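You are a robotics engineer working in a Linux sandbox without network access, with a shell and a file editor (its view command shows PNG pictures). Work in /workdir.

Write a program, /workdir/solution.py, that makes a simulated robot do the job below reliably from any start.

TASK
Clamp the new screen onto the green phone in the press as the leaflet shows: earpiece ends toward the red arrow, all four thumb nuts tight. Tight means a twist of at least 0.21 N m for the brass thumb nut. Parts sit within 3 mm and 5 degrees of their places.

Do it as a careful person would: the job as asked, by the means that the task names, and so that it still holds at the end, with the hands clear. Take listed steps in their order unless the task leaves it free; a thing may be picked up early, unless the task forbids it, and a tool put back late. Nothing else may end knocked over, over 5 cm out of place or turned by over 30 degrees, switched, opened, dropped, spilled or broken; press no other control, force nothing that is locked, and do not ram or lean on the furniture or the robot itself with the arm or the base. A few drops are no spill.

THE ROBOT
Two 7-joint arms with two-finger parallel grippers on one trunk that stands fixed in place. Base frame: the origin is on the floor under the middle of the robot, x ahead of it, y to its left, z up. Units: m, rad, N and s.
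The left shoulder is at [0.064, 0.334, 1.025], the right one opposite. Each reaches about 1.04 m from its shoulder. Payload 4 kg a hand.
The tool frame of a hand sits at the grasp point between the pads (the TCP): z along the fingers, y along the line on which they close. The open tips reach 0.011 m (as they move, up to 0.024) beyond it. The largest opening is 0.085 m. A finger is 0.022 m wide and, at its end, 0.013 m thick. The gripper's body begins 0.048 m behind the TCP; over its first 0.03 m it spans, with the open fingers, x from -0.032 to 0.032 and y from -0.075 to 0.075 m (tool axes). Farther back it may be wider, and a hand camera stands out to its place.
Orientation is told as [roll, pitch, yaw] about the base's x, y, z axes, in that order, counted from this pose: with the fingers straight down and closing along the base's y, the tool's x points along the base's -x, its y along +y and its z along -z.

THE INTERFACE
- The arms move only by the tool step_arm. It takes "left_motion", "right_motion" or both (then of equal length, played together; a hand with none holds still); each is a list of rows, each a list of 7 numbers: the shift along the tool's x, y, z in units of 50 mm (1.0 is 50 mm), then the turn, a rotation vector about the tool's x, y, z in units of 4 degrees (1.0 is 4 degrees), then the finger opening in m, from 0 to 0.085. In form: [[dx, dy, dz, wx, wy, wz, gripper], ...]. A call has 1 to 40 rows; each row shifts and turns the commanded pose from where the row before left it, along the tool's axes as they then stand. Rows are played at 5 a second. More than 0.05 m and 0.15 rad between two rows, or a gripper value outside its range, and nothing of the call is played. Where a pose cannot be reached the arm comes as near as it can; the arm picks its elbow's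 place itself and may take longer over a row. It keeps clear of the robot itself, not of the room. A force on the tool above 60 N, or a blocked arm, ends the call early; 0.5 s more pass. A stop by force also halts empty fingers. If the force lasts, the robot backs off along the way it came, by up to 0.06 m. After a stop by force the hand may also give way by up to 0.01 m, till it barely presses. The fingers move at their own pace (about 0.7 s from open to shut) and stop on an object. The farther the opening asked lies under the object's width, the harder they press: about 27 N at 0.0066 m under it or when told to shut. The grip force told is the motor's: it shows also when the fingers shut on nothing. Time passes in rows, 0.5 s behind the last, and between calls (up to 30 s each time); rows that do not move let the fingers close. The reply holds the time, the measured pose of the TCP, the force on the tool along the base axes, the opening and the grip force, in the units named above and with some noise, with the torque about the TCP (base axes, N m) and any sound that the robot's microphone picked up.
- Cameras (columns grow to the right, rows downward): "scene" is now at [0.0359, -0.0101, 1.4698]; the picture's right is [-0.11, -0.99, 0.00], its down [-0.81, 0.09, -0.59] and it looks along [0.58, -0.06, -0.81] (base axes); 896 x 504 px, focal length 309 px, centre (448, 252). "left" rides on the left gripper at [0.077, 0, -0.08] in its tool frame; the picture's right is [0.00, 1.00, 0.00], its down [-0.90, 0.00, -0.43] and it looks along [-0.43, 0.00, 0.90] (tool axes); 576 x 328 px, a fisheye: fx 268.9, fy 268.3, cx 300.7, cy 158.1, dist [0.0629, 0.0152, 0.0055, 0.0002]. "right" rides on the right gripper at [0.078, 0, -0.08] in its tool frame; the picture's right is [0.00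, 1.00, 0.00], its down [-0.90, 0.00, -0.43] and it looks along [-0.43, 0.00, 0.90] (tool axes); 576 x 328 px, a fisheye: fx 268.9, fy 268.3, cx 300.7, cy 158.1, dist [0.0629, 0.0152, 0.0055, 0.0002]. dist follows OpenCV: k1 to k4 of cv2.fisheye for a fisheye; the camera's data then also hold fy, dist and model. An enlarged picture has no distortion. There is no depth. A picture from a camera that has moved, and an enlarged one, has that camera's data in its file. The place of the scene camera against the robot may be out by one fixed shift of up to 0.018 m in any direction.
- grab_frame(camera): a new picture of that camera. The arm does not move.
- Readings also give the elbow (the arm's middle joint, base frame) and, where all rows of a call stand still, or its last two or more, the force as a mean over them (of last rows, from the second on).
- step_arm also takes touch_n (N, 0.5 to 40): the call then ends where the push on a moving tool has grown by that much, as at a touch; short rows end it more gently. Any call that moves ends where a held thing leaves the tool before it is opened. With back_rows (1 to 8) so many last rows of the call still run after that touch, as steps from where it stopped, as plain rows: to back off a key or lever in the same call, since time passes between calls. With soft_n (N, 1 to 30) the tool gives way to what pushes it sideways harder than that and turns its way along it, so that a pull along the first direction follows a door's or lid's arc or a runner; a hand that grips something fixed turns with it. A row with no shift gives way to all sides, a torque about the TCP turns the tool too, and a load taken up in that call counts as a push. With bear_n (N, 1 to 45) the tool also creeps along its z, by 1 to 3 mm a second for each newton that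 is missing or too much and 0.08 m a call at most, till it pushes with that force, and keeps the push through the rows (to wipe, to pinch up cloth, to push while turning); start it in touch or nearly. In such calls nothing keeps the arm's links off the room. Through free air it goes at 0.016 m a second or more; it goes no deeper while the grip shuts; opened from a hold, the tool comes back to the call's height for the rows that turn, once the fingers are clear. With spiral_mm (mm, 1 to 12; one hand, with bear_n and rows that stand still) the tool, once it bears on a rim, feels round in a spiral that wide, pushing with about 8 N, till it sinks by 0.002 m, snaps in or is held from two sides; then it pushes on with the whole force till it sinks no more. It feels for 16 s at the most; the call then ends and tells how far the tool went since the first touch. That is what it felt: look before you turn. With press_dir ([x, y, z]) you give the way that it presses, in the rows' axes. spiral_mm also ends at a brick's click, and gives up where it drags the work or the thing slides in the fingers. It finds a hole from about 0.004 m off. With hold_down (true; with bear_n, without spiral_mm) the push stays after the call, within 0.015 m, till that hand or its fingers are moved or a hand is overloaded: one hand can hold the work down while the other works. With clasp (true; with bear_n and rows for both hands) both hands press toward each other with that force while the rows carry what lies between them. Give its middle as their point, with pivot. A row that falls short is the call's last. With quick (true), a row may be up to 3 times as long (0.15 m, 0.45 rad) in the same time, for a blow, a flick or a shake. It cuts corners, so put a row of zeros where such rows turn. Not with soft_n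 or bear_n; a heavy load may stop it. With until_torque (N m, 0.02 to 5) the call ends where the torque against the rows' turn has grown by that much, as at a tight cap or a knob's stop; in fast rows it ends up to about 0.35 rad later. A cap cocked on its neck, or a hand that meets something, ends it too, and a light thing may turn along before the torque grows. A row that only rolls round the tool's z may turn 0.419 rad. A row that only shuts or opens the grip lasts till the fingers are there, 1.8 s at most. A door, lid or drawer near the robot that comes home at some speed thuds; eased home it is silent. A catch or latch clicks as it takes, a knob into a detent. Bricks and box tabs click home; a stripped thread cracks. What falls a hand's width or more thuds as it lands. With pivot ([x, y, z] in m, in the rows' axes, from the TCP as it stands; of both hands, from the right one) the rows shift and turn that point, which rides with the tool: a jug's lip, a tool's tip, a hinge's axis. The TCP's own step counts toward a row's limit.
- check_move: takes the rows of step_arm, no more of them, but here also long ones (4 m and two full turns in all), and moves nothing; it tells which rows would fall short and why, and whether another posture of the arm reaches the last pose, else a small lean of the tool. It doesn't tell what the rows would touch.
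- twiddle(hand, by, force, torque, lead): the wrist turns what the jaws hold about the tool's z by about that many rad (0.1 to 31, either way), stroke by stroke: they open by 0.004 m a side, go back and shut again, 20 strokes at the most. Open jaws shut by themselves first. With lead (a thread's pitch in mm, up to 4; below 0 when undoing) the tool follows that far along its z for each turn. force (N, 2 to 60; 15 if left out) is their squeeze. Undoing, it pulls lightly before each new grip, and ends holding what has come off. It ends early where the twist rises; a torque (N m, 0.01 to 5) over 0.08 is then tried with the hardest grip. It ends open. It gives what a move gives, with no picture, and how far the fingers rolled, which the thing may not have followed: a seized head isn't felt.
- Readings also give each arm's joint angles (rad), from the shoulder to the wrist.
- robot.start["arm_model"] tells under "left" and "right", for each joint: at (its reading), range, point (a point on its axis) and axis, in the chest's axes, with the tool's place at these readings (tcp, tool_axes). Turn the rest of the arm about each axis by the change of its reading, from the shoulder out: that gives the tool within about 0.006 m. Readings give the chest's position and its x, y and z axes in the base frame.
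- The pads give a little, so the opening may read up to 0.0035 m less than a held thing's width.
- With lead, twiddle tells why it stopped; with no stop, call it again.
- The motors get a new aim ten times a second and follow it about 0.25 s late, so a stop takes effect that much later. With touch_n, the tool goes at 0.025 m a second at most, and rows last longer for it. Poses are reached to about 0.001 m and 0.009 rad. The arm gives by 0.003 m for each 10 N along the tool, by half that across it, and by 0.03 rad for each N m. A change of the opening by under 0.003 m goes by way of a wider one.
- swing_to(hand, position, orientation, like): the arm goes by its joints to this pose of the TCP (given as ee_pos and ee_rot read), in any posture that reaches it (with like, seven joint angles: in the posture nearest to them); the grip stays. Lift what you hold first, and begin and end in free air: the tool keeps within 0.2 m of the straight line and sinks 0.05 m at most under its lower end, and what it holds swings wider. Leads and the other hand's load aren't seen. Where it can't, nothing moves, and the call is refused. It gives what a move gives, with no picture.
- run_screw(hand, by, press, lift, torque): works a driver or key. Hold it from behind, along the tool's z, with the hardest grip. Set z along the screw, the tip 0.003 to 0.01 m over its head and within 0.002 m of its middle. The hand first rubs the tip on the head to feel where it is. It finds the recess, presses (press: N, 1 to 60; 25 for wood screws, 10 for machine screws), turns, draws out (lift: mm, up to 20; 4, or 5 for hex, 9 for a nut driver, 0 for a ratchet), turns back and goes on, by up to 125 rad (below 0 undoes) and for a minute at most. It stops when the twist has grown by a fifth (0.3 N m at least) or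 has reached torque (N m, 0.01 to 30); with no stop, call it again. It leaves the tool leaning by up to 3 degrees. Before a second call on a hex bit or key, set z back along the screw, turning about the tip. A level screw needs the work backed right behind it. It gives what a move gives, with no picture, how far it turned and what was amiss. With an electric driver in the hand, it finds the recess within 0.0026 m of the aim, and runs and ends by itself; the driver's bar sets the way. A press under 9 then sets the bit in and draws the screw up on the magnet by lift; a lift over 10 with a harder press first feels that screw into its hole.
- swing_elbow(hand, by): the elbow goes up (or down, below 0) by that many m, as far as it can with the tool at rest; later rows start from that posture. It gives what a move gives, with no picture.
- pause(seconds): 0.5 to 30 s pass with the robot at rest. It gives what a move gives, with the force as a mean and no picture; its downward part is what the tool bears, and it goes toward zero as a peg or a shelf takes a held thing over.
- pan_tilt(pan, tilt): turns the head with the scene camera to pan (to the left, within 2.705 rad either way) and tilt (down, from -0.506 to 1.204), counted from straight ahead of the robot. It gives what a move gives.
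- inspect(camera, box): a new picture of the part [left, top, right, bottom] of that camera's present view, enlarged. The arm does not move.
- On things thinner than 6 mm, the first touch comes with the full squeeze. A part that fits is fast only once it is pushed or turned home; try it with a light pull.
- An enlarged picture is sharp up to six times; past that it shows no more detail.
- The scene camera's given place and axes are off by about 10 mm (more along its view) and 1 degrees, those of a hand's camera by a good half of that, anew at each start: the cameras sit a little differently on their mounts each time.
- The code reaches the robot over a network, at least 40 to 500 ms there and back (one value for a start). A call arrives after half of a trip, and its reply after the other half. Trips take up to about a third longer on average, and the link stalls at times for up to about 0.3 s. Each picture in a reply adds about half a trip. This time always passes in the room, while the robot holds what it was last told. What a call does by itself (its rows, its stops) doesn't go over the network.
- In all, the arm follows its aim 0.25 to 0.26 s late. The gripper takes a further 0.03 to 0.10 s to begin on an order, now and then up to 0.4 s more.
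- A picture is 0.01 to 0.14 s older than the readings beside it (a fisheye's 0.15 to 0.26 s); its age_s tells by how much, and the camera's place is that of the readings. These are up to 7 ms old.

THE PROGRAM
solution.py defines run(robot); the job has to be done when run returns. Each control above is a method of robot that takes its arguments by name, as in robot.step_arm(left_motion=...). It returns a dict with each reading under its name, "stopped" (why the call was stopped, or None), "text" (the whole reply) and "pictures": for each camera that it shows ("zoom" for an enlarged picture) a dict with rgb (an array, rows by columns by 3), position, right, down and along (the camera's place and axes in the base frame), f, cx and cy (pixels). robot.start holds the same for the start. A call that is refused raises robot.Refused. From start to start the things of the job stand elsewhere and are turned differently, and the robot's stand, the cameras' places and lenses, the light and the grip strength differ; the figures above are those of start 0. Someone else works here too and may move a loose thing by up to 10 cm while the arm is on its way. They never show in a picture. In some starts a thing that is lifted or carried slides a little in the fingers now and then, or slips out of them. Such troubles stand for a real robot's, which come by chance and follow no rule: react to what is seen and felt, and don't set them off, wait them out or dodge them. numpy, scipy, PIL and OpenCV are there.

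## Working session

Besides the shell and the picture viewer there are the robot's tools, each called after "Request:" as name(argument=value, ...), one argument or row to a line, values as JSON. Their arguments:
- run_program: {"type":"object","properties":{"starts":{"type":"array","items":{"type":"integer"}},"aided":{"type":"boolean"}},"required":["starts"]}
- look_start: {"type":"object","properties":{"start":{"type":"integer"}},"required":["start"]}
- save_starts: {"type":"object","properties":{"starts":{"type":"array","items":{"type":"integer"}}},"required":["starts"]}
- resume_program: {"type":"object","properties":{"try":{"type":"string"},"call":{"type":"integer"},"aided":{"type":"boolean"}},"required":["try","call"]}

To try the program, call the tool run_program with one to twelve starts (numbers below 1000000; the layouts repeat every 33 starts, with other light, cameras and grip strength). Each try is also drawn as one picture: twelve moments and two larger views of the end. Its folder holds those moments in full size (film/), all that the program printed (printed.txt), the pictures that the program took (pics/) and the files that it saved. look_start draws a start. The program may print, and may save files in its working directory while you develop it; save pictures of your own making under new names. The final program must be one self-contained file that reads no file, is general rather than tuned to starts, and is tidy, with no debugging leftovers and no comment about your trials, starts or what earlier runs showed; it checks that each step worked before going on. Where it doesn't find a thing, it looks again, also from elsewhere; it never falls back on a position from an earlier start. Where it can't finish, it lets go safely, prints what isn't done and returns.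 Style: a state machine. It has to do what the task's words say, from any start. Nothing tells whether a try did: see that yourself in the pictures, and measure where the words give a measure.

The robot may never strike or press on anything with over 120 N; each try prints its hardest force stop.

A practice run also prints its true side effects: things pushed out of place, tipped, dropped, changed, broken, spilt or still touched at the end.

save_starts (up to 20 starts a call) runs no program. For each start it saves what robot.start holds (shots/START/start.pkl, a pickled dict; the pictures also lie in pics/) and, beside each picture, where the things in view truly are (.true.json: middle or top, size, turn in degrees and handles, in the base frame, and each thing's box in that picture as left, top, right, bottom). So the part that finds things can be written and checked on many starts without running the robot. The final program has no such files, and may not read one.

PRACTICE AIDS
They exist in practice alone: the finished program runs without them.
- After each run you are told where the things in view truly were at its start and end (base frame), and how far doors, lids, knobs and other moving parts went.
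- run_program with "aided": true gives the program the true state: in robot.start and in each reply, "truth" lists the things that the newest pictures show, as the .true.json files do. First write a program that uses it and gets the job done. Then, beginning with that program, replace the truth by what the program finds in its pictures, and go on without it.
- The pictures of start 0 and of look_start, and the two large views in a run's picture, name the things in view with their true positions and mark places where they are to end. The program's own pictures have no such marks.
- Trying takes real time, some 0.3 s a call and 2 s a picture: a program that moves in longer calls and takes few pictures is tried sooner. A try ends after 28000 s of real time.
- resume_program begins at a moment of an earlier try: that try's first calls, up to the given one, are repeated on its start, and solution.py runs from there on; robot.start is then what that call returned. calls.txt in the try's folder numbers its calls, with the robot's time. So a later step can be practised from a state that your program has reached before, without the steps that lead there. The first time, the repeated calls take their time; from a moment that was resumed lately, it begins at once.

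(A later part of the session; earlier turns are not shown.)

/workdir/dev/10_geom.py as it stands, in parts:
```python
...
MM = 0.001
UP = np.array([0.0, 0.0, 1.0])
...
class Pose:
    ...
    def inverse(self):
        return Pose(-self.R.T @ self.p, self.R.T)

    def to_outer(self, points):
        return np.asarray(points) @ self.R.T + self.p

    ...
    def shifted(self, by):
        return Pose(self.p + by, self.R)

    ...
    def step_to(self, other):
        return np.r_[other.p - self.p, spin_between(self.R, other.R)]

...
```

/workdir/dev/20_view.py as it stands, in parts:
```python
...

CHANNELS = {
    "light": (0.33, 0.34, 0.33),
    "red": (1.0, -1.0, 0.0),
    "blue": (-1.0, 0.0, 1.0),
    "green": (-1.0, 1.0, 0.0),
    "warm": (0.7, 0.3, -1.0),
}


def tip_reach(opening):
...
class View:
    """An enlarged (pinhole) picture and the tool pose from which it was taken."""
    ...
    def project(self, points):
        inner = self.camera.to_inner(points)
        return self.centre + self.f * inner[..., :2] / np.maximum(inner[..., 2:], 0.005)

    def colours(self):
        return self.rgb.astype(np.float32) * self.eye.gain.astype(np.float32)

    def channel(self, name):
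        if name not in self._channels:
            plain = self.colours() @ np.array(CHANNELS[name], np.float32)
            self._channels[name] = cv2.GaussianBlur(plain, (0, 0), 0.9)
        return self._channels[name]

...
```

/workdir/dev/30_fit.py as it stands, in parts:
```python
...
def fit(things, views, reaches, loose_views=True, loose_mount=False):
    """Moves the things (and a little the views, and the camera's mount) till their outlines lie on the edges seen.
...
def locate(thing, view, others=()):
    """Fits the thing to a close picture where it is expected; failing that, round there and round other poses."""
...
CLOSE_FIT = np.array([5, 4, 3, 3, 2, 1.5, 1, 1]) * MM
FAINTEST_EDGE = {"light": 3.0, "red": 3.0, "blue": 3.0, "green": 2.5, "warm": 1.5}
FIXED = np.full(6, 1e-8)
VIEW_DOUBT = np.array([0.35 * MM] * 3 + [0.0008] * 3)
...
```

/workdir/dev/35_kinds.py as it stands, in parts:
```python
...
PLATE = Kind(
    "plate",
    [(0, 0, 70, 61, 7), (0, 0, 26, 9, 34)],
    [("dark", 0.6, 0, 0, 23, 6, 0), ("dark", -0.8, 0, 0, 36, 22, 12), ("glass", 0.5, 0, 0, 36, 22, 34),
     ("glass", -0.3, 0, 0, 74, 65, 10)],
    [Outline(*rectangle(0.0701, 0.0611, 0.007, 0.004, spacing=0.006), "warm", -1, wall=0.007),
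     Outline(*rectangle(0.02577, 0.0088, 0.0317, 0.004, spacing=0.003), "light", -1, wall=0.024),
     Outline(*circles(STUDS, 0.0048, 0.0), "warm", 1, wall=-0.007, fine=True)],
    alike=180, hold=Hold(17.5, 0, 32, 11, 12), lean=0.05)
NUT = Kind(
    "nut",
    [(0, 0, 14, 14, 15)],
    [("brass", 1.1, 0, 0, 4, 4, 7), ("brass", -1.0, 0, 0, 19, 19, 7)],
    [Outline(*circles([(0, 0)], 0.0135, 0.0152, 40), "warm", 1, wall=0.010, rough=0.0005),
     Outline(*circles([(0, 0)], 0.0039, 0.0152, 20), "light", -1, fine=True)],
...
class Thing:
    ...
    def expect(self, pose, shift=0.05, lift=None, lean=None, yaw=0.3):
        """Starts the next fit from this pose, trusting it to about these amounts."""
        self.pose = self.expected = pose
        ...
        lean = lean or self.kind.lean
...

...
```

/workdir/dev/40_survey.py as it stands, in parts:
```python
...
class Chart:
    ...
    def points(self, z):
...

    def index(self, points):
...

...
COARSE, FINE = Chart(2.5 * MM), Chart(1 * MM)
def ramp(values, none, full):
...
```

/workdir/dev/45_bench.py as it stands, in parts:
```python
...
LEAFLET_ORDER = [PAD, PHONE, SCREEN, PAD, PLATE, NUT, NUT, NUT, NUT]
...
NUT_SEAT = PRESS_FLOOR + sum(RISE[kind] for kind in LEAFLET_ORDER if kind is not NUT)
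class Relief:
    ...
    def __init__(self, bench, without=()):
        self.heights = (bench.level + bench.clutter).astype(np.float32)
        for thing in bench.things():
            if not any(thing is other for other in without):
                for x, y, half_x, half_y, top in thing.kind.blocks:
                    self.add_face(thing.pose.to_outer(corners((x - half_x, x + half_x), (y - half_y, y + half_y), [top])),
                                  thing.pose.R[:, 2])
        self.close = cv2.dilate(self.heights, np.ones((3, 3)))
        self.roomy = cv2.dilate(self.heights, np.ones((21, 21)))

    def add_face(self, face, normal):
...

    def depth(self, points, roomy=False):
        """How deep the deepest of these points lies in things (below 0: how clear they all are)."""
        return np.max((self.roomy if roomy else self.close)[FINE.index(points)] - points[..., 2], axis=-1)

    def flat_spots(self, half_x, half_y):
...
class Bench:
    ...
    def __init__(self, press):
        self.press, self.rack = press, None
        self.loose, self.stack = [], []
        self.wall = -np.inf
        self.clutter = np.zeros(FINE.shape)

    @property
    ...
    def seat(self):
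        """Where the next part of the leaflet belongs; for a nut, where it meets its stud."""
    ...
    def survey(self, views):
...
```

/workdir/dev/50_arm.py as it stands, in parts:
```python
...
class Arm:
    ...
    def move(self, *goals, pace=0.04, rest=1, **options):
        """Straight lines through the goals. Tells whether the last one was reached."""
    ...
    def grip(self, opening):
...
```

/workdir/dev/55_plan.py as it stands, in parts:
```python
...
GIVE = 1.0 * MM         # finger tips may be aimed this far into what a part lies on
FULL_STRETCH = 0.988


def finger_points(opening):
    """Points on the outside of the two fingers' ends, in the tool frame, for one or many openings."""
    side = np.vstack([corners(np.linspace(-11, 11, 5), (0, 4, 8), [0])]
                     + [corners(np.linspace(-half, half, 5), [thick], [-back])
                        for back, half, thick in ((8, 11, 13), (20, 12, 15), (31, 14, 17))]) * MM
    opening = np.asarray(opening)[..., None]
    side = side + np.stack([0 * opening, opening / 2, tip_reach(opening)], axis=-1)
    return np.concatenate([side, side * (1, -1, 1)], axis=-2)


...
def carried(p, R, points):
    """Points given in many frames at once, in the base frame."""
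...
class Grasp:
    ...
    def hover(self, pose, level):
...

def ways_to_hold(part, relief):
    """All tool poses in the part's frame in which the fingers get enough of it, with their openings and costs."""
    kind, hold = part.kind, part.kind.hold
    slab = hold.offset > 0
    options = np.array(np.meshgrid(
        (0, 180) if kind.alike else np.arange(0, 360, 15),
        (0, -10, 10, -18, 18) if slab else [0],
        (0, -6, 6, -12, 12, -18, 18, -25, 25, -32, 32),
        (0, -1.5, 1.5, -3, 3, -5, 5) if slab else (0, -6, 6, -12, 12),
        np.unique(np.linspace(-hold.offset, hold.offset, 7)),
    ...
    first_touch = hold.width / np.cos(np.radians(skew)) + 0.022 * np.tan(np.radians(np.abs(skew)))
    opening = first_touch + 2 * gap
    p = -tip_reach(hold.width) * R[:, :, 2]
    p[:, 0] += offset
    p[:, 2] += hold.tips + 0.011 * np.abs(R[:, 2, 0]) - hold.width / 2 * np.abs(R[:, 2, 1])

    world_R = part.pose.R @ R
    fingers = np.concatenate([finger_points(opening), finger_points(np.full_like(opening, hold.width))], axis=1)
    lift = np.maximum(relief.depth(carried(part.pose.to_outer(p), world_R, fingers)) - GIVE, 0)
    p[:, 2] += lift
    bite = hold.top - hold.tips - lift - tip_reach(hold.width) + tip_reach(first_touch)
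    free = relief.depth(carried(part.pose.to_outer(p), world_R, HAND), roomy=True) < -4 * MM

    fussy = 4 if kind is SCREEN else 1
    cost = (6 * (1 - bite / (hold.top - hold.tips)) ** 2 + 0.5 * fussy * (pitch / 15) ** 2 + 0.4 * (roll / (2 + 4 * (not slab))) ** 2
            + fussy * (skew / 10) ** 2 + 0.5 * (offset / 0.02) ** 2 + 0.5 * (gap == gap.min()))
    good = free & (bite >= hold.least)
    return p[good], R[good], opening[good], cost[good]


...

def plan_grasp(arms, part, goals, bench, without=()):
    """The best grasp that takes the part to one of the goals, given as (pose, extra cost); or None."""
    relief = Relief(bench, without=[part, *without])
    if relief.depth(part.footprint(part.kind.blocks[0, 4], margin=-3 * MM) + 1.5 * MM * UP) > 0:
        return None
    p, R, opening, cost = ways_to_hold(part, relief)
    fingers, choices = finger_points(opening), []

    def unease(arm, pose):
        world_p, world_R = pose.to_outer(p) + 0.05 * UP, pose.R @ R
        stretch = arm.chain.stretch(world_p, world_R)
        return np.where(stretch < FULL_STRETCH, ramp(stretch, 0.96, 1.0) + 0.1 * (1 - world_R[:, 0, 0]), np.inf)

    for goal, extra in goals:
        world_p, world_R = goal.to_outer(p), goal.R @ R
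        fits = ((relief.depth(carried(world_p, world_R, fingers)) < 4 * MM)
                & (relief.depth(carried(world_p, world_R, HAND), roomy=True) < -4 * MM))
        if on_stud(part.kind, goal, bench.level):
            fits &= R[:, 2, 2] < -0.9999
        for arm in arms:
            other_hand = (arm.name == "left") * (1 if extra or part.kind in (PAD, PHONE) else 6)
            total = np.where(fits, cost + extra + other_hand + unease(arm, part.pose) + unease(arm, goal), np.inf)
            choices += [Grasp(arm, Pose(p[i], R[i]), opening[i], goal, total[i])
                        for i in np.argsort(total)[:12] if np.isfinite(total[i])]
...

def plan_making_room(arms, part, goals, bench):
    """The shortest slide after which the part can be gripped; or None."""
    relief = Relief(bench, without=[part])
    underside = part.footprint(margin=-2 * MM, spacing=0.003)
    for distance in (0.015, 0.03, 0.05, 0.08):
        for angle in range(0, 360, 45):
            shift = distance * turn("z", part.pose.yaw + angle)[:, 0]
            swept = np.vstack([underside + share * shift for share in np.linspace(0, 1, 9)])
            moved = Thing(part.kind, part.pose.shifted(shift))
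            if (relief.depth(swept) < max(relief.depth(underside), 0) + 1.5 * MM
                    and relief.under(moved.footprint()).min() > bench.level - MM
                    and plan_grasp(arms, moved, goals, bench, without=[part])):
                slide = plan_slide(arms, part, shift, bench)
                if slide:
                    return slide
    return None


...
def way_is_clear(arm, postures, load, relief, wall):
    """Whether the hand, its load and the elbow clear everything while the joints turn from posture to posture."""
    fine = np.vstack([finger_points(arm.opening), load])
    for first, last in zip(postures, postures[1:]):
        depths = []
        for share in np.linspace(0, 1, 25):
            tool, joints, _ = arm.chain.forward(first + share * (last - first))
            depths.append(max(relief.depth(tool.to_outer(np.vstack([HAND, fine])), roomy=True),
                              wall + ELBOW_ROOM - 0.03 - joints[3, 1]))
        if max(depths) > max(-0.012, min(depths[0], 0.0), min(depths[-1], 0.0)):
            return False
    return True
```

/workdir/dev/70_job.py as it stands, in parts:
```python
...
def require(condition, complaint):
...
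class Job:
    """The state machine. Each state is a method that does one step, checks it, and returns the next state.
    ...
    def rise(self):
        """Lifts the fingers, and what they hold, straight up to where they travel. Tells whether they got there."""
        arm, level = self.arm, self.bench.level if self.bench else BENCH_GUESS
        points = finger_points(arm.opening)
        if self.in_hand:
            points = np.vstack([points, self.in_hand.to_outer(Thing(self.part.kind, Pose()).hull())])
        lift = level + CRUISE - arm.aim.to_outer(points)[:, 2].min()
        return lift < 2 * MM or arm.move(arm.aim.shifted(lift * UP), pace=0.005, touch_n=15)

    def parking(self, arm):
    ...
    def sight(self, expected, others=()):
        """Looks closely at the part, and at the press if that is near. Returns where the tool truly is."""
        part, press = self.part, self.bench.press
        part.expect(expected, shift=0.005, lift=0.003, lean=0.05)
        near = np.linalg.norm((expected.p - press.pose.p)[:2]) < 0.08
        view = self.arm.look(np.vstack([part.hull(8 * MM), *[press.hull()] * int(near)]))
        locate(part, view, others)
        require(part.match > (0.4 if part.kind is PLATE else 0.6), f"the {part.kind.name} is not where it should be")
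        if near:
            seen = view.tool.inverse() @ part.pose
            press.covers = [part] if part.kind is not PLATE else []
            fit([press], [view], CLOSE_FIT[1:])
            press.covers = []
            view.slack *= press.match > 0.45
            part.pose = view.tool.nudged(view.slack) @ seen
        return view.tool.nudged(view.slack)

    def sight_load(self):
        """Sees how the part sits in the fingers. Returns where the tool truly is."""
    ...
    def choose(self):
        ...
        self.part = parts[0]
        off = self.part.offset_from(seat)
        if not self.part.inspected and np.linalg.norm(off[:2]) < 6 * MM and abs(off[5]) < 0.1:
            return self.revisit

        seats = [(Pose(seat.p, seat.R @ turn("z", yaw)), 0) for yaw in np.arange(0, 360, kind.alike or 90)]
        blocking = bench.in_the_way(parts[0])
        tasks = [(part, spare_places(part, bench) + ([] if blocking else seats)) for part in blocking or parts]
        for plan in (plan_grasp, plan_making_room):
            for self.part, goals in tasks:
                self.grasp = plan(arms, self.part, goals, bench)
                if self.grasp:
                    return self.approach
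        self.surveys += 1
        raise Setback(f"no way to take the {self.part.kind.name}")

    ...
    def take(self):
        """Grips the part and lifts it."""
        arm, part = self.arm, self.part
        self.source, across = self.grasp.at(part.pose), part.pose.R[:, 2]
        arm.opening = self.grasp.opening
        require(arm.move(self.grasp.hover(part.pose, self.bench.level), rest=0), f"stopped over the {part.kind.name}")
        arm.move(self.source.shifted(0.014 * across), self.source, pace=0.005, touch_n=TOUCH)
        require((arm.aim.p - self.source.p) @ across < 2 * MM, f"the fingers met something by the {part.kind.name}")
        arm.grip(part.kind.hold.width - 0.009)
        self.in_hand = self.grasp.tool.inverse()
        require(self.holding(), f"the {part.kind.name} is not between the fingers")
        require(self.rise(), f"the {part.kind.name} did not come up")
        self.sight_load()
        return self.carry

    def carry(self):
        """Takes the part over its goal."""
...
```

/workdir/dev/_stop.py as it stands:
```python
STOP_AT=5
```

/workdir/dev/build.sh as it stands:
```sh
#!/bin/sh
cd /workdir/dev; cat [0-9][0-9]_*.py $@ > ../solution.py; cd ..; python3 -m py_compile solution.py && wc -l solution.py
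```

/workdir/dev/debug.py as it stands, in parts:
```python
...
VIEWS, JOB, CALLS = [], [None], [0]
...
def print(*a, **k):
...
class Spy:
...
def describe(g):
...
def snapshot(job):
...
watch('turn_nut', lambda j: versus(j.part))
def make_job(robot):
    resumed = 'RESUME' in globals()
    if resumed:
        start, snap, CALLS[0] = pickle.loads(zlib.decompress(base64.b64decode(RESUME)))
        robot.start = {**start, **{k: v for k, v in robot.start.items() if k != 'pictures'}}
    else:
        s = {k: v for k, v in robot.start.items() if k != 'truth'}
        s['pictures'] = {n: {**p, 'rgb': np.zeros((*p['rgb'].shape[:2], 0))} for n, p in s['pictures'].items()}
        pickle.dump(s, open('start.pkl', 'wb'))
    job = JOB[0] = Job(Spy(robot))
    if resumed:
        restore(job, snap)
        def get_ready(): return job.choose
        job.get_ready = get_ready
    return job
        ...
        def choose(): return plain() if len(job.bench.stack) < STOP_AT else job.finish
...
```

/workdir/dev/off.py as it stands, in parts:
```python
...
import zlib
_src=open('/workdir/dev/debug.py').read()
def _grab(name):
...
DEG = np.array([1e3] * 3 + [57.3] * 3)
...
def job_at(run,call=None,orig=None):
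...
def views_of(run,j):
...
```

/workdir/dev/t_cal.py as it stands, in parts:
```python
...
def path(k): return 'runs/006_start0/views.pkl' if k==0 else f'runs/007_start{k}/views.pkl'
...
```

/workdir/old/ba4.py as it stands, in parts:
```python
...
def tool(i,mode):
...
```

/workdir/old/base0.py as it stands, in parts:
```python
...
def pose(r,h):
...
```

View /tmp/o.png

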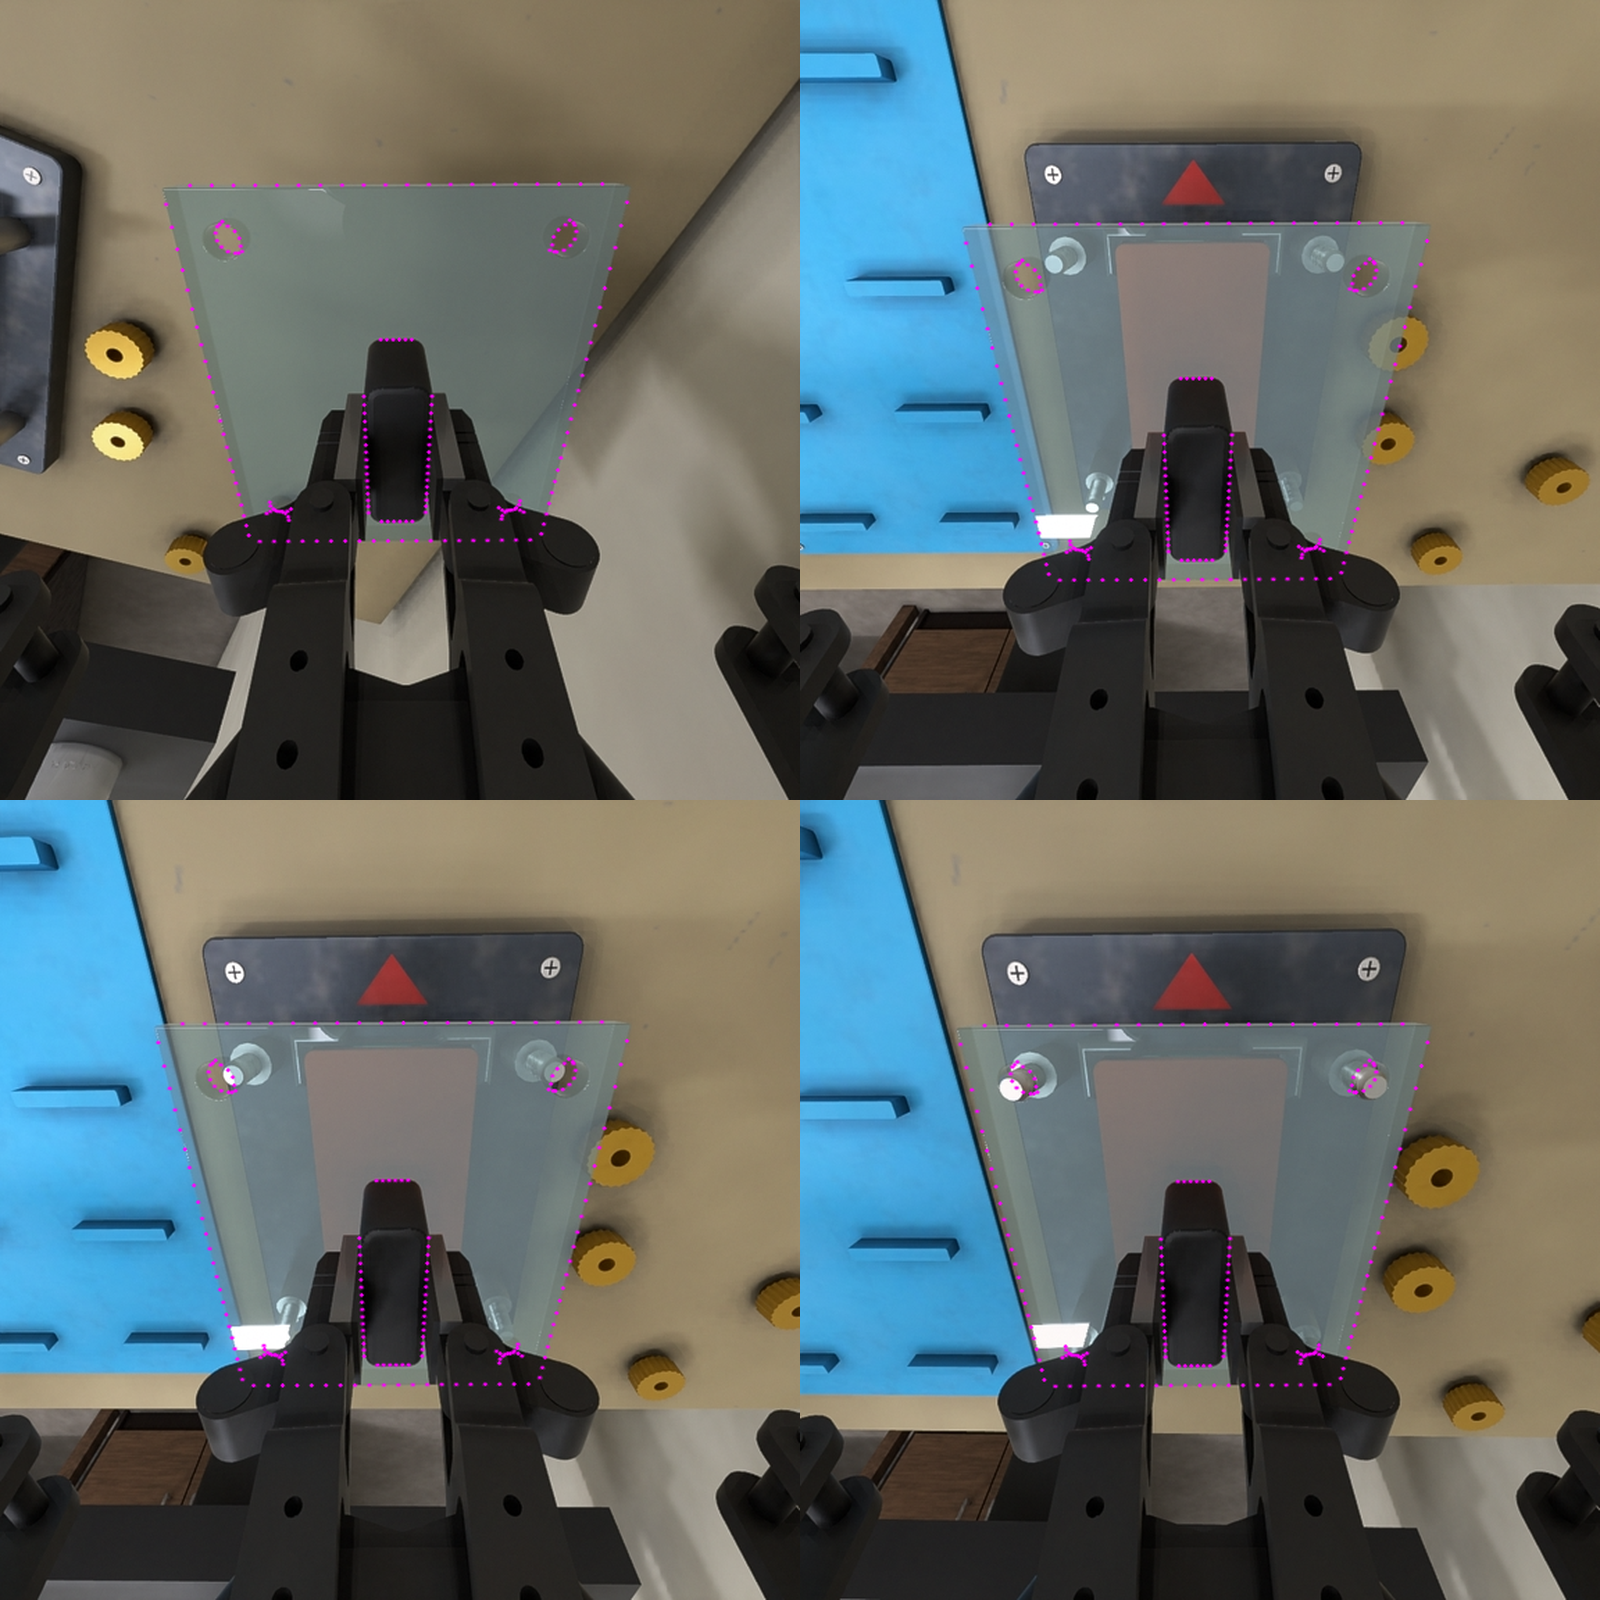

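```bash
cd /workdir/dev; cat > /tmp/a.py <<'EOF'
import sys; sys.path.insert(0,'/workdir/dev')
from off import *
import off
_ch=View.channel
TINT=[None]
def channel(self,name):
    if name=='tint':
        key=('tint',tuple(TINT[0]))
        if key not in self._channels:
            self._channels[key]=cv2.GaussianBlur(np.linalg.norm(self.colours()-np.array(TINT[0],np.float32),axis=2),(0,0),0.9)
        return self._channels[key]
    return _ch(self,name)
View.channel=channel; FAINTEST_EDGE['tint']=1.5
for run,snap,calls in (('021_start13',136,[146,148,150,152,154,158,166,170]),('021_start2',None,None),('020_start4',139,[147,149,151,153])):
    if snap is None:
        L=open('/workdir/runs/'+run+'/log.txt').read().split('\n')
        i=[k for k,l in enumerate(L) if 'choose plate' in l][0]; snap=int(L[i][1:].split()[0])
        calls=[int(l[1:].split()[0]) for l in L[i:i+9] if 'sight_load' in l][:5]
    j=job_at(run,snap); V={int(v.tag.split()[0]):v for v in views_of(run,j)}
    pl=[t for t in j.bench.loose if t.kind is PLATE][0]; home=pl.pose
    v=V[calls[1]]; px=lambda x,y,z: v.colours()[tuple(v.project(j.bench.press.pose.to_outer([x,y,z])).astype(int)[::-1])]
    print(run,'bench',px(0.02,-0.12,0),'through',px(0.02,-0.08,0),'rack',px(0.02,0.15,0),px(0.02,0.095,0),'press',px(0.085,0.03,0.012),px(0.0,0.05,0.012))
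    for tint in (None,(120,140,140),(100,125,125),(130,160,160),(80,110,110)):
        TINT[0]=tint
        PLATE.outlines[0].channel=PLATE.outlines[2].channel='tint' if tint else 'warm'
        v=V[calls[0]]; pl.expect(home.shifted(0.068*UP),shift=0.005,lift=0.003,lean=0.05); locate(pl,v); ih=v.tool.inverse()@pl.pose
        if tint is None: ih0=ih
        s='%s m%.2f %s:'%(tint,pl.match,ih0.step_to(ih)*DEG)
        for c in calls[1:]:
            v=V[c]; e=v.tool@ih; pl.expect(e,shift=0.005,lift=0.003,lean=0.05); fit([pl],[v],CLOSE_FIT,loose_views=False); d=e.step_to(pl.pose)*DEG
            s+=' [%.2f %.1f %.1f]'%(pl.match,np.linalg.norm(d[:3]),np.linalg.norm(d[3:]))
        print(s)
EOF
python3 /tmp/a.py
```

```text
021_start13 bench [122.46 109.73  78.36] through [103.39 117.79 107.87] rack [ 83.31 185.24 224.95] [106.4  156.04 169.63] press [83.31 90.6  94.04] [105.4  120.81 117.09]
None m0.98 [0. 0. 0. 0. 0. 0.]: [0.67 1.8 1.1] [0.61 1.9 1.4] [0.72 0.6 0.2] [0.67 1.0 0.8] [0.58 2.1 1.2] [0.61 1.1 1.0] [0.58 2.2 2.2]
(120, 140, 140) m0.75 [ 0.23  0.08  0.84 -0.68  0.39 -0.11]: [0.98 1.0 0.8] [0.95 1.0 0.9] [0.74 2.2 0.9] [0.91 0.9 0.9] [0.85 0.9 0.7] [0.93 0.9 0.7] [0.85 1.0 0.7]
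(100, 125, 125) m0.91 [ 0.2  -0.    0.05 -0.05  0.06 -0.12]: [0.90 0.2 0.3] [0.90 0.2 0.2] [0.72 1.5 0.6] [0.90 0.2 0.3] [0.78 0.2 0.4] [0.82 0.2 0.1] [0.90 0.2 0.2]
(130, 160, 160) m0.77 [-0.04  1.11  3.7  -2.34 -0.   -0.11]: [0.88 4.2 2.0] [0.84 0.5 1.2] [0.71 0.1 0.3] [0.80 0.4 0.6] [0.88 2.1 0.8] [0.71 0.3 0.9] [0.75 0.2 0.3]
(80, 110, 110) m0.90 [-0.27 -0.18  0.03 -0.3  -0.03  0.05]: [0.79 0.6 0.2] [0.75 3.1 1.4] [0.68 1.4 1.6] [0.78 1.6 0.3] [0.66 0.8 0.6] [0.71 1.2 1.2] [0.71 2.2 1.1]
021_start2 bench [149.47 134.61  95.89] through [119.13 134.61 122.24] rack [ 79.79 191.98 242.37] [114.63 168.81 186.52] press [83.16 88.27 92.73] [113.51 131.3  127.51]
None m0.96 [0. 0. 0. 0. 0. 0.]: [0.66 0.6 0.6] [0.62 2.2 1.4] [0.60 2.1 1.9] [0.56 2.5 0.6]
(120, 140, 140) m1.00 [ 0.08 -0.17 -0.3  -0.17 -0.34 -0.08]: [0.98 0.4 0.3] [0.99 0.4 0.5] [0.98 0.4 0.5] [0.82 0.6 0.7]
(100, 125, 125) m0.91 [ 0.09 -0.1  -0.26 -0.07 -0.35 -0.06]: [0.95 0.1 0.5] [0.96 0.2 0.4] [0.94 0.2 0.6] [0.79 0.8 1.1]
(130, 160, 160) m0.89 [ 0.21 -0.39 -0.21 -0.35  0.25 -0.07]: [0.85 0.4 0.5] [0.90 0.7 1.2] [0.96 0.6 0.8] [0.79 0.4 1.0]
(80, 110, 110) m0.82 [-0.33 -0.3  -0.63 -0.19 -0.49  0.32]: [0.84 0.8 0.6] [0.89 0.7 0.7] [0.82 0.9 0.6] [0.66 2.2 2.1]
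020_start4 bench [152.17 137.45  97.08] through [120.59 134.5  119.48] rack [ 80.39 191.44 237.1 ] [ 99.53 157.08 173.63] press [ 96.66 104.07 106.42] [109.1  126.65 122.28]
None m0.92 [0. 0. 0. 0. 0. 0.]: [0.64 0.2 0.1] [0.51 0.1 0.1] [0.75 0.2 0.1]
(120, 140, 140) m0.81 [-0.25 -0.09  0.07  0.2   0.19 -0.03]: [0.87 0.3 0.2] [0.87 0.5 0.3] [0.79 0.4 0.3]
(100, 125, 125) m0.93 [-0.01 -0.11 -0.09  0.12  0.1   0.09]: [0.86 0.1 0.1] [0.87 0.5 0.3] [0.77 0.2 0.1]
(130, 160, 160) m0.81 [-0.3  -0.05 -0.05  0.15 -0.3  -0.05]: [0.83 0.3 0.2] [0.87 0.6 0.4] [0.74 4.0 2.0]
(80, 110, 110) m0.89 [ 0.18 -0.   -0.33  0.02  0.05 -0.01]: [0.81 0.1 0.2] [0.76 0.4 0.4] [0.73 0.1 0.3]
```

```bash
cd /workdir/dev; python3 - <<'EOF'
s=open('/tmp/a.py').read()
s=s.replace("self._channels[key]=cv2.GaussianBlur(np.linalg.norm(self.colours()-np.array(TINT[0],np.float32),axis=2),(0,0),0.9)",
"d=np.log((self.colours()+4)/np.array(TINT[0][:3],np.float32)); d=d-(1-TINT[0][3])*d.mean(axis=2,keepdims=True); self._channels[key]=cv2.GaussianBlur(100*np.linalg.norm(d,axis=2),(0,0),0.9)")
s=s.replace("(None,(120,140,140),(100,125,125),(130,160,160),(80,110,110))","(None,(112,132,132,0.3),(112,132,132,0.15),(112,132,132,0.5),(104,132,136,0.3),(95,132,140,0.3),(116,138,138,0.3))")
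s=s.replace("    print(run,'bench'","    0 and print(run,'bench'")
open('/tmp/a.py','w').write(s)
EOF
python3 /tmp/a.py
```

```text
None m0.98 [0. 0. 0. 0. 0. 0.]: [0.67 1.8 1.1] [0.61 1.9 1.4] [0.72 0.6 0.2] [0.67 1.0 0.8] [0.58 2.1 1.2] [0.61 1.1 1.0] [0.58 2.2 2.2]
(112, 132, 132, 0.3) m0.95 [ 0.2   0.1  -0.03  0.09  0.01 -0.09]: [0.94 0.3 0.2] [0.94 0.3 0.3] [0.71 1.7 0.6] [0.95 0.2 0.2] [0.84 0.2 0.4] [0.89 0.3 0.4] [0.88 0.4 0.7]
(112, 132, 132, 0.15) m0.95 [ 0.19  0.12 -0.02  0.09  0.03 -0.1 ]: [0.90 0.3 0.2] [0.85 0.3 0.3] [0.70 1.7 1.0] [0.87 0.2 0.3] [0.78 0.1 0.3] [0.79 0.2 0.3] [0.87 0.4 0.5]
(112, 132, 132, 0.5) m0.95 [ 0.21  0.06 -0.02  0.04  0.01 -0.09]: [0.96 0.3 0.3] [0.96 0.3 0.2] [0.72 1.7 0.5] [0.93 0.2 0.1] [0.85 0.2 0.5] [0.90 0.2 0.4] [0.90 0.2 0.4]
(104, 132, 136, 0.3) m0.94 [ 0.19  0.11  0.    0.08  0.03 -0.1 ]: [0.93 0.3 0.2] [0.90 0.3 0.3] [0.71 1.7 0.7] [0.91 0.2 0.2] [0.84 0.2 0.4] [0.87 0.3 0.4] [0.89 0.4 0.7]
(95, 132, 140, 0.3) m0.95 [ 0.18  0.13 -0.01  0.09 -0.   -0.1 ]: [0.91 0.3 0.2] [0.88 0.4 0.3] [0.72 1.6 0.9] [0.87 0.2 0.2] [0.80 0.3 0.3] [0.87 0.3 0.4] [0.88 0.4 0.7]
(116, 138, 138, 0.3) m0.95 [ 0.21  0.09 -0.01  0.06  0.03 -0.09]: [0.96 0.3 0.3] [0.94 0.3 0.3] [0.73 1.8 0.5] [0.94 0.2 0.2] [0.87 0.2 0.4] [0.90 0.2 0.4] [0.90 0.4 0.7]
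None m0.96 [0. 0. 0. 0. 0. 0.]: [0.66 0.6 0.6] [0.62 2.2 1.4] [0.60 2.1 1.9] [0.56 2.5 0.6]
(112, 132, 132, 0.3) m0.98 [ 0.08  0.04 -0.29  0.01 -0.31 -0.07]: [0.98 0.2 0.3] [0.96 0.2 0.3] [0.94 0.2 0.4] [0.80 0.6 0.8]
(112, 132, 132, 0.15) m0.98 [ 0.07  0.05 -0.25  0.07 -0.25 -0.05]: [0.90 0.2 0.3] [0.85 0.1 0.2] [0.83 0.2 0.3] [0.72 0.5 0.6]
(112, 132, 132, 0.5) m0.96 [ 0.09  0.03 -0.29  0.02 -0.34 -0.06]: [0.98 0.2 0.3] [0.96 0.2 0.3] [0.98 0.2 0.5] [0.83 0.7 0.9]
(104, 132, 136, 0.3) m0.98 [ 0.07  0.05 -0.23  0.06 -0.26 -0.06]: [0.94 0.1 0.2] [0.91 0.1 0.2] [0.93 0.2 0.3] [0.79 0.5 0.7]
(95, 132, 140, 0.3) m0.98 [ 0.07  0.07 -0.27  0.05 -0.29 -0.06]: [0.93 0.2 0.3] [0.91 0.2 0.2] [0.87 0.2 0.3] [0.73 0.4 0.6]
(116, 138, 138, 0.3) m0.98 [ 0.08  0.04 -0.25  0.05 -0.27 -0.05]: [0.98 0.2 0.3] [0.96 0.1 0.2] [0.98 0.2 0.3] [0.82 0.4 0.6]
None m0.92 [0. 0. 0. 0. 0. 0.]: [0.64 0.2 0.1] [0.51 0.1 0.1] [0.75 0.2 0.1]
(112, 132, 132, 0.3) m0.98 [ 0.01 -0.07 -0.1   0.07  0.    0.05]: [0.92 0.0 0.1] [0.82 0.1 0.0] [0.80 0.1 0.0]
(112, 132, 132, 0.15) m0.95 [-0.   -0.02 -0.14  0.02 -0.2   0.02]: [0.87 0.0 0.2] [0.82 0.1 0.2] [0.80 0.1 0.2]
(112, 132, 132, 0.5) m0.98 [-0.02 -0.09 -0.06  0.12  0.17  0.04]: [0.92 0.1 0.1] [0.85 0.1 0.2] [0.80 0.2 0.2]
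(104, 132, 136, 0.3) m0.98 [ 0.01 -0.06 -0.11  0.05 -0.05  0.05]: [0.92 0.1 0.1] [0.82 0.1 0.1] [0.80 0.1 0.1]
(95, 132, 140, 0.3) m0.96 [ 0.01 -0.04 -0.1   0.04 -0.07  0.04]: [0.89 0.1 0.2] [0.83 0.2 0.2] [0.80 0.1 0.1]
(116, 138, 138, 0.3) m0.98 [-0.   -0.06 -0.12  0.06 -0.06  0.05]: [0.92 0.0 0.1] [0.86 0.1 0.1] [0.81 0.2 0.1]
```

```bash
cd /workdir/dev; cat > ed.py <<'EOF'
def sub(f,a,b):
    f='/workdir/dev/'+f; s=open(f).read(); assert s.count(a)==1,(f,a,s.count(a)); open(f,'w').write(s.replace(a,b))
EOF
python3 - <<'EOF'
from ed import sub
sub('20_view.py','''
CHANNELS = {
    "light": (0.33, 0.34, 0.33),
    "red": (1.0, -1.0, 0.0),
    "blue": (-1.0, 0.0, 1.0),
    "green": (-1.0, 1.0, 0.0),
    "warm": (0.7, 0.3, -1.0),
}
''','''PLATE_TINT = np.array([114.0, 135.0, 135.0])    # whatever is seen through the plate comes nearer to this


def untinted(colours):
    gap = np.log((colours + 4) / PLATE_TINT)
    return 100 * np.linalg.norm(gap - 0.55 * gap.mean(axis=2, keepdims=True), axis=2)


CHANNELS = {
    "light": lambda colours: colours.mean(axis=2),
    "red": lambda colours: colours @ (1.0, -1.0, 0.0),
    "blue": lambda colours: colours @ (-1.0, 0.0, 1.0),
    "warm": lambda colours: colours @ (0.7, 0.3, -1.0),
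    "untinted": untinted,
}
FAINTEST_EDGE = {"light": 3.0, "red": 3.0, "blue": 3.0, "warm": 1.5, "untinted": 1.5}
''')
sub('20_view.py','''            plain = self.colours() @ np.array(CHANNELS[name], np.float32)
''','''            plain = CHANNELS[name](self.colours()).astype(np.float32)
''')
sub('30_fit.py','''FAINTEST_EDGE = {"light": 3.0, "red": 3.0, "blue": 3.0, "green": 2.5, "warm": 1.5}
''','')
sub('35_kinds.py','spacing=0.006), "warm", -1, wall=0.007)','spacing=0.006), "untinted", -1, wall=0.007)')
sub('35_kinds.py','0.0048, 0.0), "warm", 1','0.0048, 0.0), "untinted", 1')
sub('70_job.py','part.match > (0.4 if part.kind is PLATE else 0.6)','part.match > 0.55')

# relief with any margin
sub('45_bench.py','''        self.close = cv2.dilate(self.heights, np.ones((3, 3)))
        self.roomy = cv2.dilate(self.heights, np.ones((21, 21)))
''','''        self.widened = {}
''')
sub('45_bench.py','''    def depth(self, points, roomy=False):
        """How deep the deepest of these points lies in things (below 0: how clear they all are)."""
        return np.max((self.roomy if roomy else self.close)[FINE.index(points)] - points[..., 2], axis=-1)
''','''    def depth(self, points, margin=1):
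        """How deep the deepest of these points lies in things made `margin` mm wider (below 0: how clear)."""
        if margin not in self.widened:
            disc = cv2.getStructuringElement(cv2.MORPH_ELLIPSE, (2 * margin + 1, 2 * margin + 1))
            self.widened[margin] = cv2.dilate(self.heights, disc)
        return np.max(self.widened[margin][FINE.index(points)] - points[..., 2], axis=-1)
''')
sub('45_bench.py','''        self.wall = -np.inf
        self.clutter''','''        self.wall = -np.inf
        self.margin = 1         # mm that the fingers keep from other things; more after a grasp has failed
        self.clutter''')
s=open('55_plan.py').read().replace('roomy=True','ROOMY'); open('55_plan.py','w').write(s)
sub('55_plan.py','''FULL_STRETCH = 0.988
''','''ROOMY = 10              # mm that the rest of the hand keeps from things
FULL_STRETCH = 0.988
''')
sub('55_plan.py','(0, 4, 8), [0])]','(0, 4, 8, 12), [0])]')
sub('55_plan.py','def ways_to_hold(part, relief):','def ways_to_hold(part, relief, margin):')
sub('55_plan.py','''    lift = np.maximum(relief.depth(carried(part.pose.to_outer(p), world_R, fingers)) - GIVE, 0)
''','''    fingers = carried(part.pose.to_outer(p), world_R, fingers)
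    lift = np.maximum(relief.depth(fingers, margin) - GIVE, 0)
    cramped = ramp(relief.depth(fingers, margin + 2) - GIVE - lift, 1 * MM, 5 * MM)
''')
sub('55_plan.py',"+ 0.5 * (gap == gap.min()))","+ 0.5 * (gap == gap.min()) + 1.5 * cramped)")
sub('55_plan.py','''def plan_grasp(arms, part, goals, bench, without=()):
    """The best grasp that takes the part to one of the goals, given as (pose, extra cost); or None."""''',
'''def plan_grasp(arms, part, goals, bench, worst=np.inf, without=()):
    """The best grasp that takes the part to one of the goals, given as (pose, extra cost); or None."""''')
sub('55_plan.py','ways_to_hold(part, relief)\n','ways_to_hold(part, relief, bench.margin)\n')
sub('55_plan.py','''        fits = ((relief.depth(carried(world_p, world_R, fingers)) < 4 * MM)''','''        fits = ((cost < worst) & (relief.depth(carried(world_p, world_R, fingers)) < 4 * MM)''')
sub('55_plan.py','def plan_making_room(arms, part, goals, bench):','def plan_making_room(arms, part, goals, bench, worst):')
sub('55_plan.py','plan_grasp(arms, moved, goals, bench, without=[part])','plan_grasp(arms, moved, goals, bench, worst, without=[part])')
sub('55_plan.py','''        if max(depths) > max(-0.012, min(depths[0], 0.0), min(depths[-1], 0.0)):
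            return False
''','''        leaving, arriving = np.minimum.accumulate(depths), np.minimum.accumulate(depths[::-1])[::-1]
        if np.any(depths > np.maximum(np.maximum(leaving, np.minimum(arriving, 0)) + 1.5 * MM, -0.012)):
            return False
''')
sub('70_job.py','''        for plan in (plan_grasp, plan_making_room):
            for self.part, goals in tasks:
                self.grasp = plan(arms, self.part, goals, bench)
''','''        for plan, worst in ((plan_grasp, 4), (plan_making_room, 2), (plan_grasp, 20), (plan_making_room, 20)):
            for self.part, goals in tasks:
                self.grasp = plan(arms, self.part, goals, bench, worst)
''')
sub('70_job.py','''        if self.in_hand:
            arm.grip(self.part.kind.hold.width + 0.008)
        self.in_hand = None
''','''        if self.in_hand:
            arm.grip(self.part.kind.hold.width + 0.008)
            self.bench.loose.remove(self.part)
        self.in_hand = None
''')
sub('70_job.py','''        arm.opening = self.grasp.opening
        require(arm.move(self.grasp.hover(part.pose, self.bench.level), rest=0), f"stopped over the {part.kind.name}")
''','''        arm.opening = self.grasp.opening
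        self.bench.margin += 1
        require(arm.move(self.grasp.hover(part.pose, self.bench.level), rest=0), f"stopped over the {part.kind.name}")
''')
sub('70_job.py','''        self.sight_load()
        return self.carry
''','''        self.sight_load()
        self.bench.margin = 1
        return self.carry
''')
sub('debug.py',"def make_job(robot):","""_travel = Job.travel
def travel(self, goal, then=()):
    try: return _travel(self, goal, then)
    except Setback:
        pickle.dump((snapshot(self), self.arm.joints, goal.p, goal.R, [(t.p, t.R) for t in then]), open('noway%d.pkl' % CALLS[0], 'wb')); raise
Job.travel = travel
def make_job(robot):""")
EOF
cat > /tmp/a.py <<'EOF'
import sys,time; sys.path.insert(0,'/workdir/dev')
from off import *
for run in ('021_start18','021_start13','021_start2','021_start0','020_start4'):
    j=job_at(run); b=j.bench; V=views_of(run,j); b.survey(V[1:4]); print(run,[round(t.match,2) for t in b.loose])
    for n in range(9):
        t0=time.time()
        try: j.tries=0; j.choose(); print('  ',j.part.kind.name,describe(j.grasp),'%.1fs'%(time.time()-t0))
        except Setback as e: print('  ',e)
        k=LEAFLET_ORDER[len(b.stack)]; p=j.part if j.part.kind is k else [t for t in b.loose if t.kind is k][0]
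        p.pose=b.seat(); b.loose.remove(p); b.stack.append(p)
        if k is NUT: p.pose.p[2]=b.level+NUT_SEAT
EOF
python3 /tmp/a.py
```

```text
021_start18 [np.float64(1.0), np.float64(1.0), np.float64(1.0), np.float64(1.0), np.float64(0.94), np.float64(0.95), np.float64(0.95), np.float64(0.93), np.float64(0.86)]
   pad r c0.4 y180 p0 r0.0 x16 z-0.2 o66 goal [ 629.75 -265.04  751.65] 1.5s
   phone SLIDE r c0.0 y90 p0 r0.0 x0 z8.7 o25 goal [ 487.41 -247.57  739.96] 3.6s
   screen r c10.6 y170 p18 r5.0 x-0 z1.6 o68 goal [ 629.75 -265.04  763.65] 19.0s
   pad r c6.0 y170 p32 r3.0 x23 z5.3 o71 goal [ 629.75 -265.04  766.85] 27.3s
   plate r c0.3 y180 p0 r0.0 x0 z11.2 o30 goal [ 629.75 -265.04  771.85] 0.5s
   nut r c0.0 y-165 p0 r0.0 x0 z3.4 o40 goal [ 685.76 -217.06  788.25] 2.5s
   nut r c0.0 y180 p0 r0.0 x0 z3.4 o40 goal [ 573.74 -313.03  788.25] 2.2s
   nut r c0.0 y180 p0 r0.0 x0 z3.4 o40 goal [ 685.74 -313.06  788.25] 1.8s
   nut r c0.0 y180 p0 r0.0 x0 z3.4 o40 goal [ 573.76 -217.03  788.25] 1.2s
021_start13 [np.float64(0.99), np.float64(1.0), np.float64(1.0), np.float64(1.0), np.float64(0.98), np.float64(0.95), np.float64(0.93), np.float64(0.91), np.float64(0.88)]
   phone r c3.7 y180 p0 r0.0 x0 z1.5 o66 goal [560.91 -81.07 750.85] 2.0s
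   phone r c0.1 y180 p0 r0.0 x0 z1.5 o66 goal [ 630.17 -214.91  756.86] 2.2s
   screen l c11.0 y180 p25 r0.0 x-8 z4.1 o63 goal [560.91 -81.07 750.85] 25.3s
   pad r c0.0 y0 p0 r0.0 x0 z0.1 o66 goal [ 630.17 -214.91  767.06] 2.4s
   plate r c0.0 y180 p0 r0.0 x0 z11.2 o30 goal [ 630.17 -214.91  772.06] 0.5s
   nut r c0.1 y105 p0 r0.0 x0 z3.4 o40 goal [ 686.08 -166.82  788.46] 3.0s
   nut r c0.1 y135 p0 r0.0 x0 z3.4 o40 goal [ 574.25 -263.01  788.46] 2.7s
   nut r c0.0 y180 p0 r0.0 x0 z3.4 o40 goal [ 686.25 -262.82  788.46] 1.9s
   nut r c0.0 y-165 p0 r0.0 x0 z3.4 o40 goal [ 574.08 -167.01  788.46] 1.6s
021_start2 [np.float64(1.0), np.float64(1.0), np.float64(0.99), np.float64(1.0), np.float64(0.98), np.float64(0.91), np.float64(0.91), np.float64(0.87), np.float64(0.85)]
   pad r c0.0 y180 p0 r0.0 x0 z-0.2 o66 goal [ 480.24 -215.19  751.95] 2.5s
   phone r c0.8 y180 p6 r0.0 x-24 z2.9 o66 goal [ 480.24 -215.19  756.95] 1.0s
   screen r c0.1 y180 p0 r0.0 x0 z-0.5 o63 goal [ 480.24 -215.19  763.95] 2.7s
   pad r c0.2 y180 p0 r0.0 x-8 z-0.2 o66 goal [ 480.24 -215.19  767.15] 2.3s
   plate r c0.0 y180 p0 r0.0 x0 z11.2 o30 goal [ 480.24 -215.19  772.15] 0.5s
   nut r c0.2 y15 p0 r0.0 x0 z3.4 o40 goal [ 536.22 -167.17  788.55] 2.9s
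   nut r c0.0 y180 p0 r0.0 x0 z3.4 o40 goal [ 424.25 -263.21  788.55] 2.4s
   nut r c0.0 y180 p0 r0.0 x0 z3.4 o40 goal [ 536.25 -263.17  788.55] 1.9s
   nut r c4.9 y-60 p-18 r6.0 x-0 z5.4 o40 goal [ 360.   -215.    739.95] 0.9s
021_start0 [np.float64(1.0), np.float64(0.99), np.float64(0.99), np.float64(1.0), np.float64(0.93), np.float64(0.96), np.float64(0.92), np.float64(0.92), np.float64(0.91)]
   pad r c0.0 y180 p0 r0.0 x0 z-0.2 o66 goal [ 580.12 -164.69  751.67] 2.7s
   phone r c0.0 y180 p0 r0.0 x0 z1.5 o66 goal [ 580.12 -164.69  756.67] 2.4s
   screen r c3.2 y180 p0 r-3.0 x0 z-0.1 o63 goal [ 580.12 -164.69  763.67] 1.2s
   pad l c2.0 y180 p6 r0.0 x0 z3.0 o66 goal [ 580.12 -164.69  766.87] 2.0s
   plate r c0.0 y0 p0 r0.0 x0 z11.2 o30 goal [ 580.12 -164.69  771.87] 0.7s
   nut r c0.4 y15 p0 r0.0 x0 z3.4 o40 goal [ 636.15 -116.73  788.27] 3.2s
   nut r c0.0 y180 p0 r0.0 x0 z3.4 o40 goal [ 524.09 -212.65  788.27] 2.1s
   nut r c0.0 y180 p0 r0.0 x0 z3.4 o40 goal [ 636.09 -212.73  788.27] 1.9s
   nut r c0.1 y-120 p0 r0.0 x0 z3.4 o40 goal [ 524.15 -116.65  788.27] 1.1s
020_start4 [np.float64(0.99), np.float64(1.0), np.float64(1.0), np.float64(1.0), np.float64(0.99), np.float64(1.0), np.float64(0.91), np.float64(0.91), np.float64(0.88)]
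   pad r c1.7 y-0 p-6 r-1.5 x0 z2.6 o66 goal [ 479.93 -214.77  751.49] 1.6s
   phone r c0.2 y180 p0 r0.0 x0 z1.5 o66 goal [ 479.93 -214.77  756.49] 2.2s
   screen r c0.0 y180 p0 r0.0 x0 z-0.5 o63 goal [ 479.93 -214.77  763.49] 1.9s
   pad r c0.2 y180 p6 r0.0 x0 z1.7 o66 goal [ 479.93 -214.77  766.69] 1.5s
   plate r c0.1 y0 p6 r0.0 x0 z12.3 o30 goal [ 479.93 -214.77  771.69] 0.5s
   nut r c0.3 y0 p0 r0.0 x0 z3.4 o40 goal [ 535.96 -166.8   788.09] 2.2s
   nut r c0.1 y-90 p0 r0.0 x0 z3.4 o40 goal [ 423.9  -262.73  788.09] 1.9s
   nut r c0.0 y180 p0 r0.0 x0 z3.4 o40 goal [ 535.9  -262.8   788.09] 2.0s
   nut r c6.3 y-75 p-6 r12.0 x-0 z6.1 o40 goal [ 360.   -165.    739.49] 0.9s
```

```bash
cd /workdir; dev/build.sh debug.py _stop.py
```

```text
1743 solution.py
```

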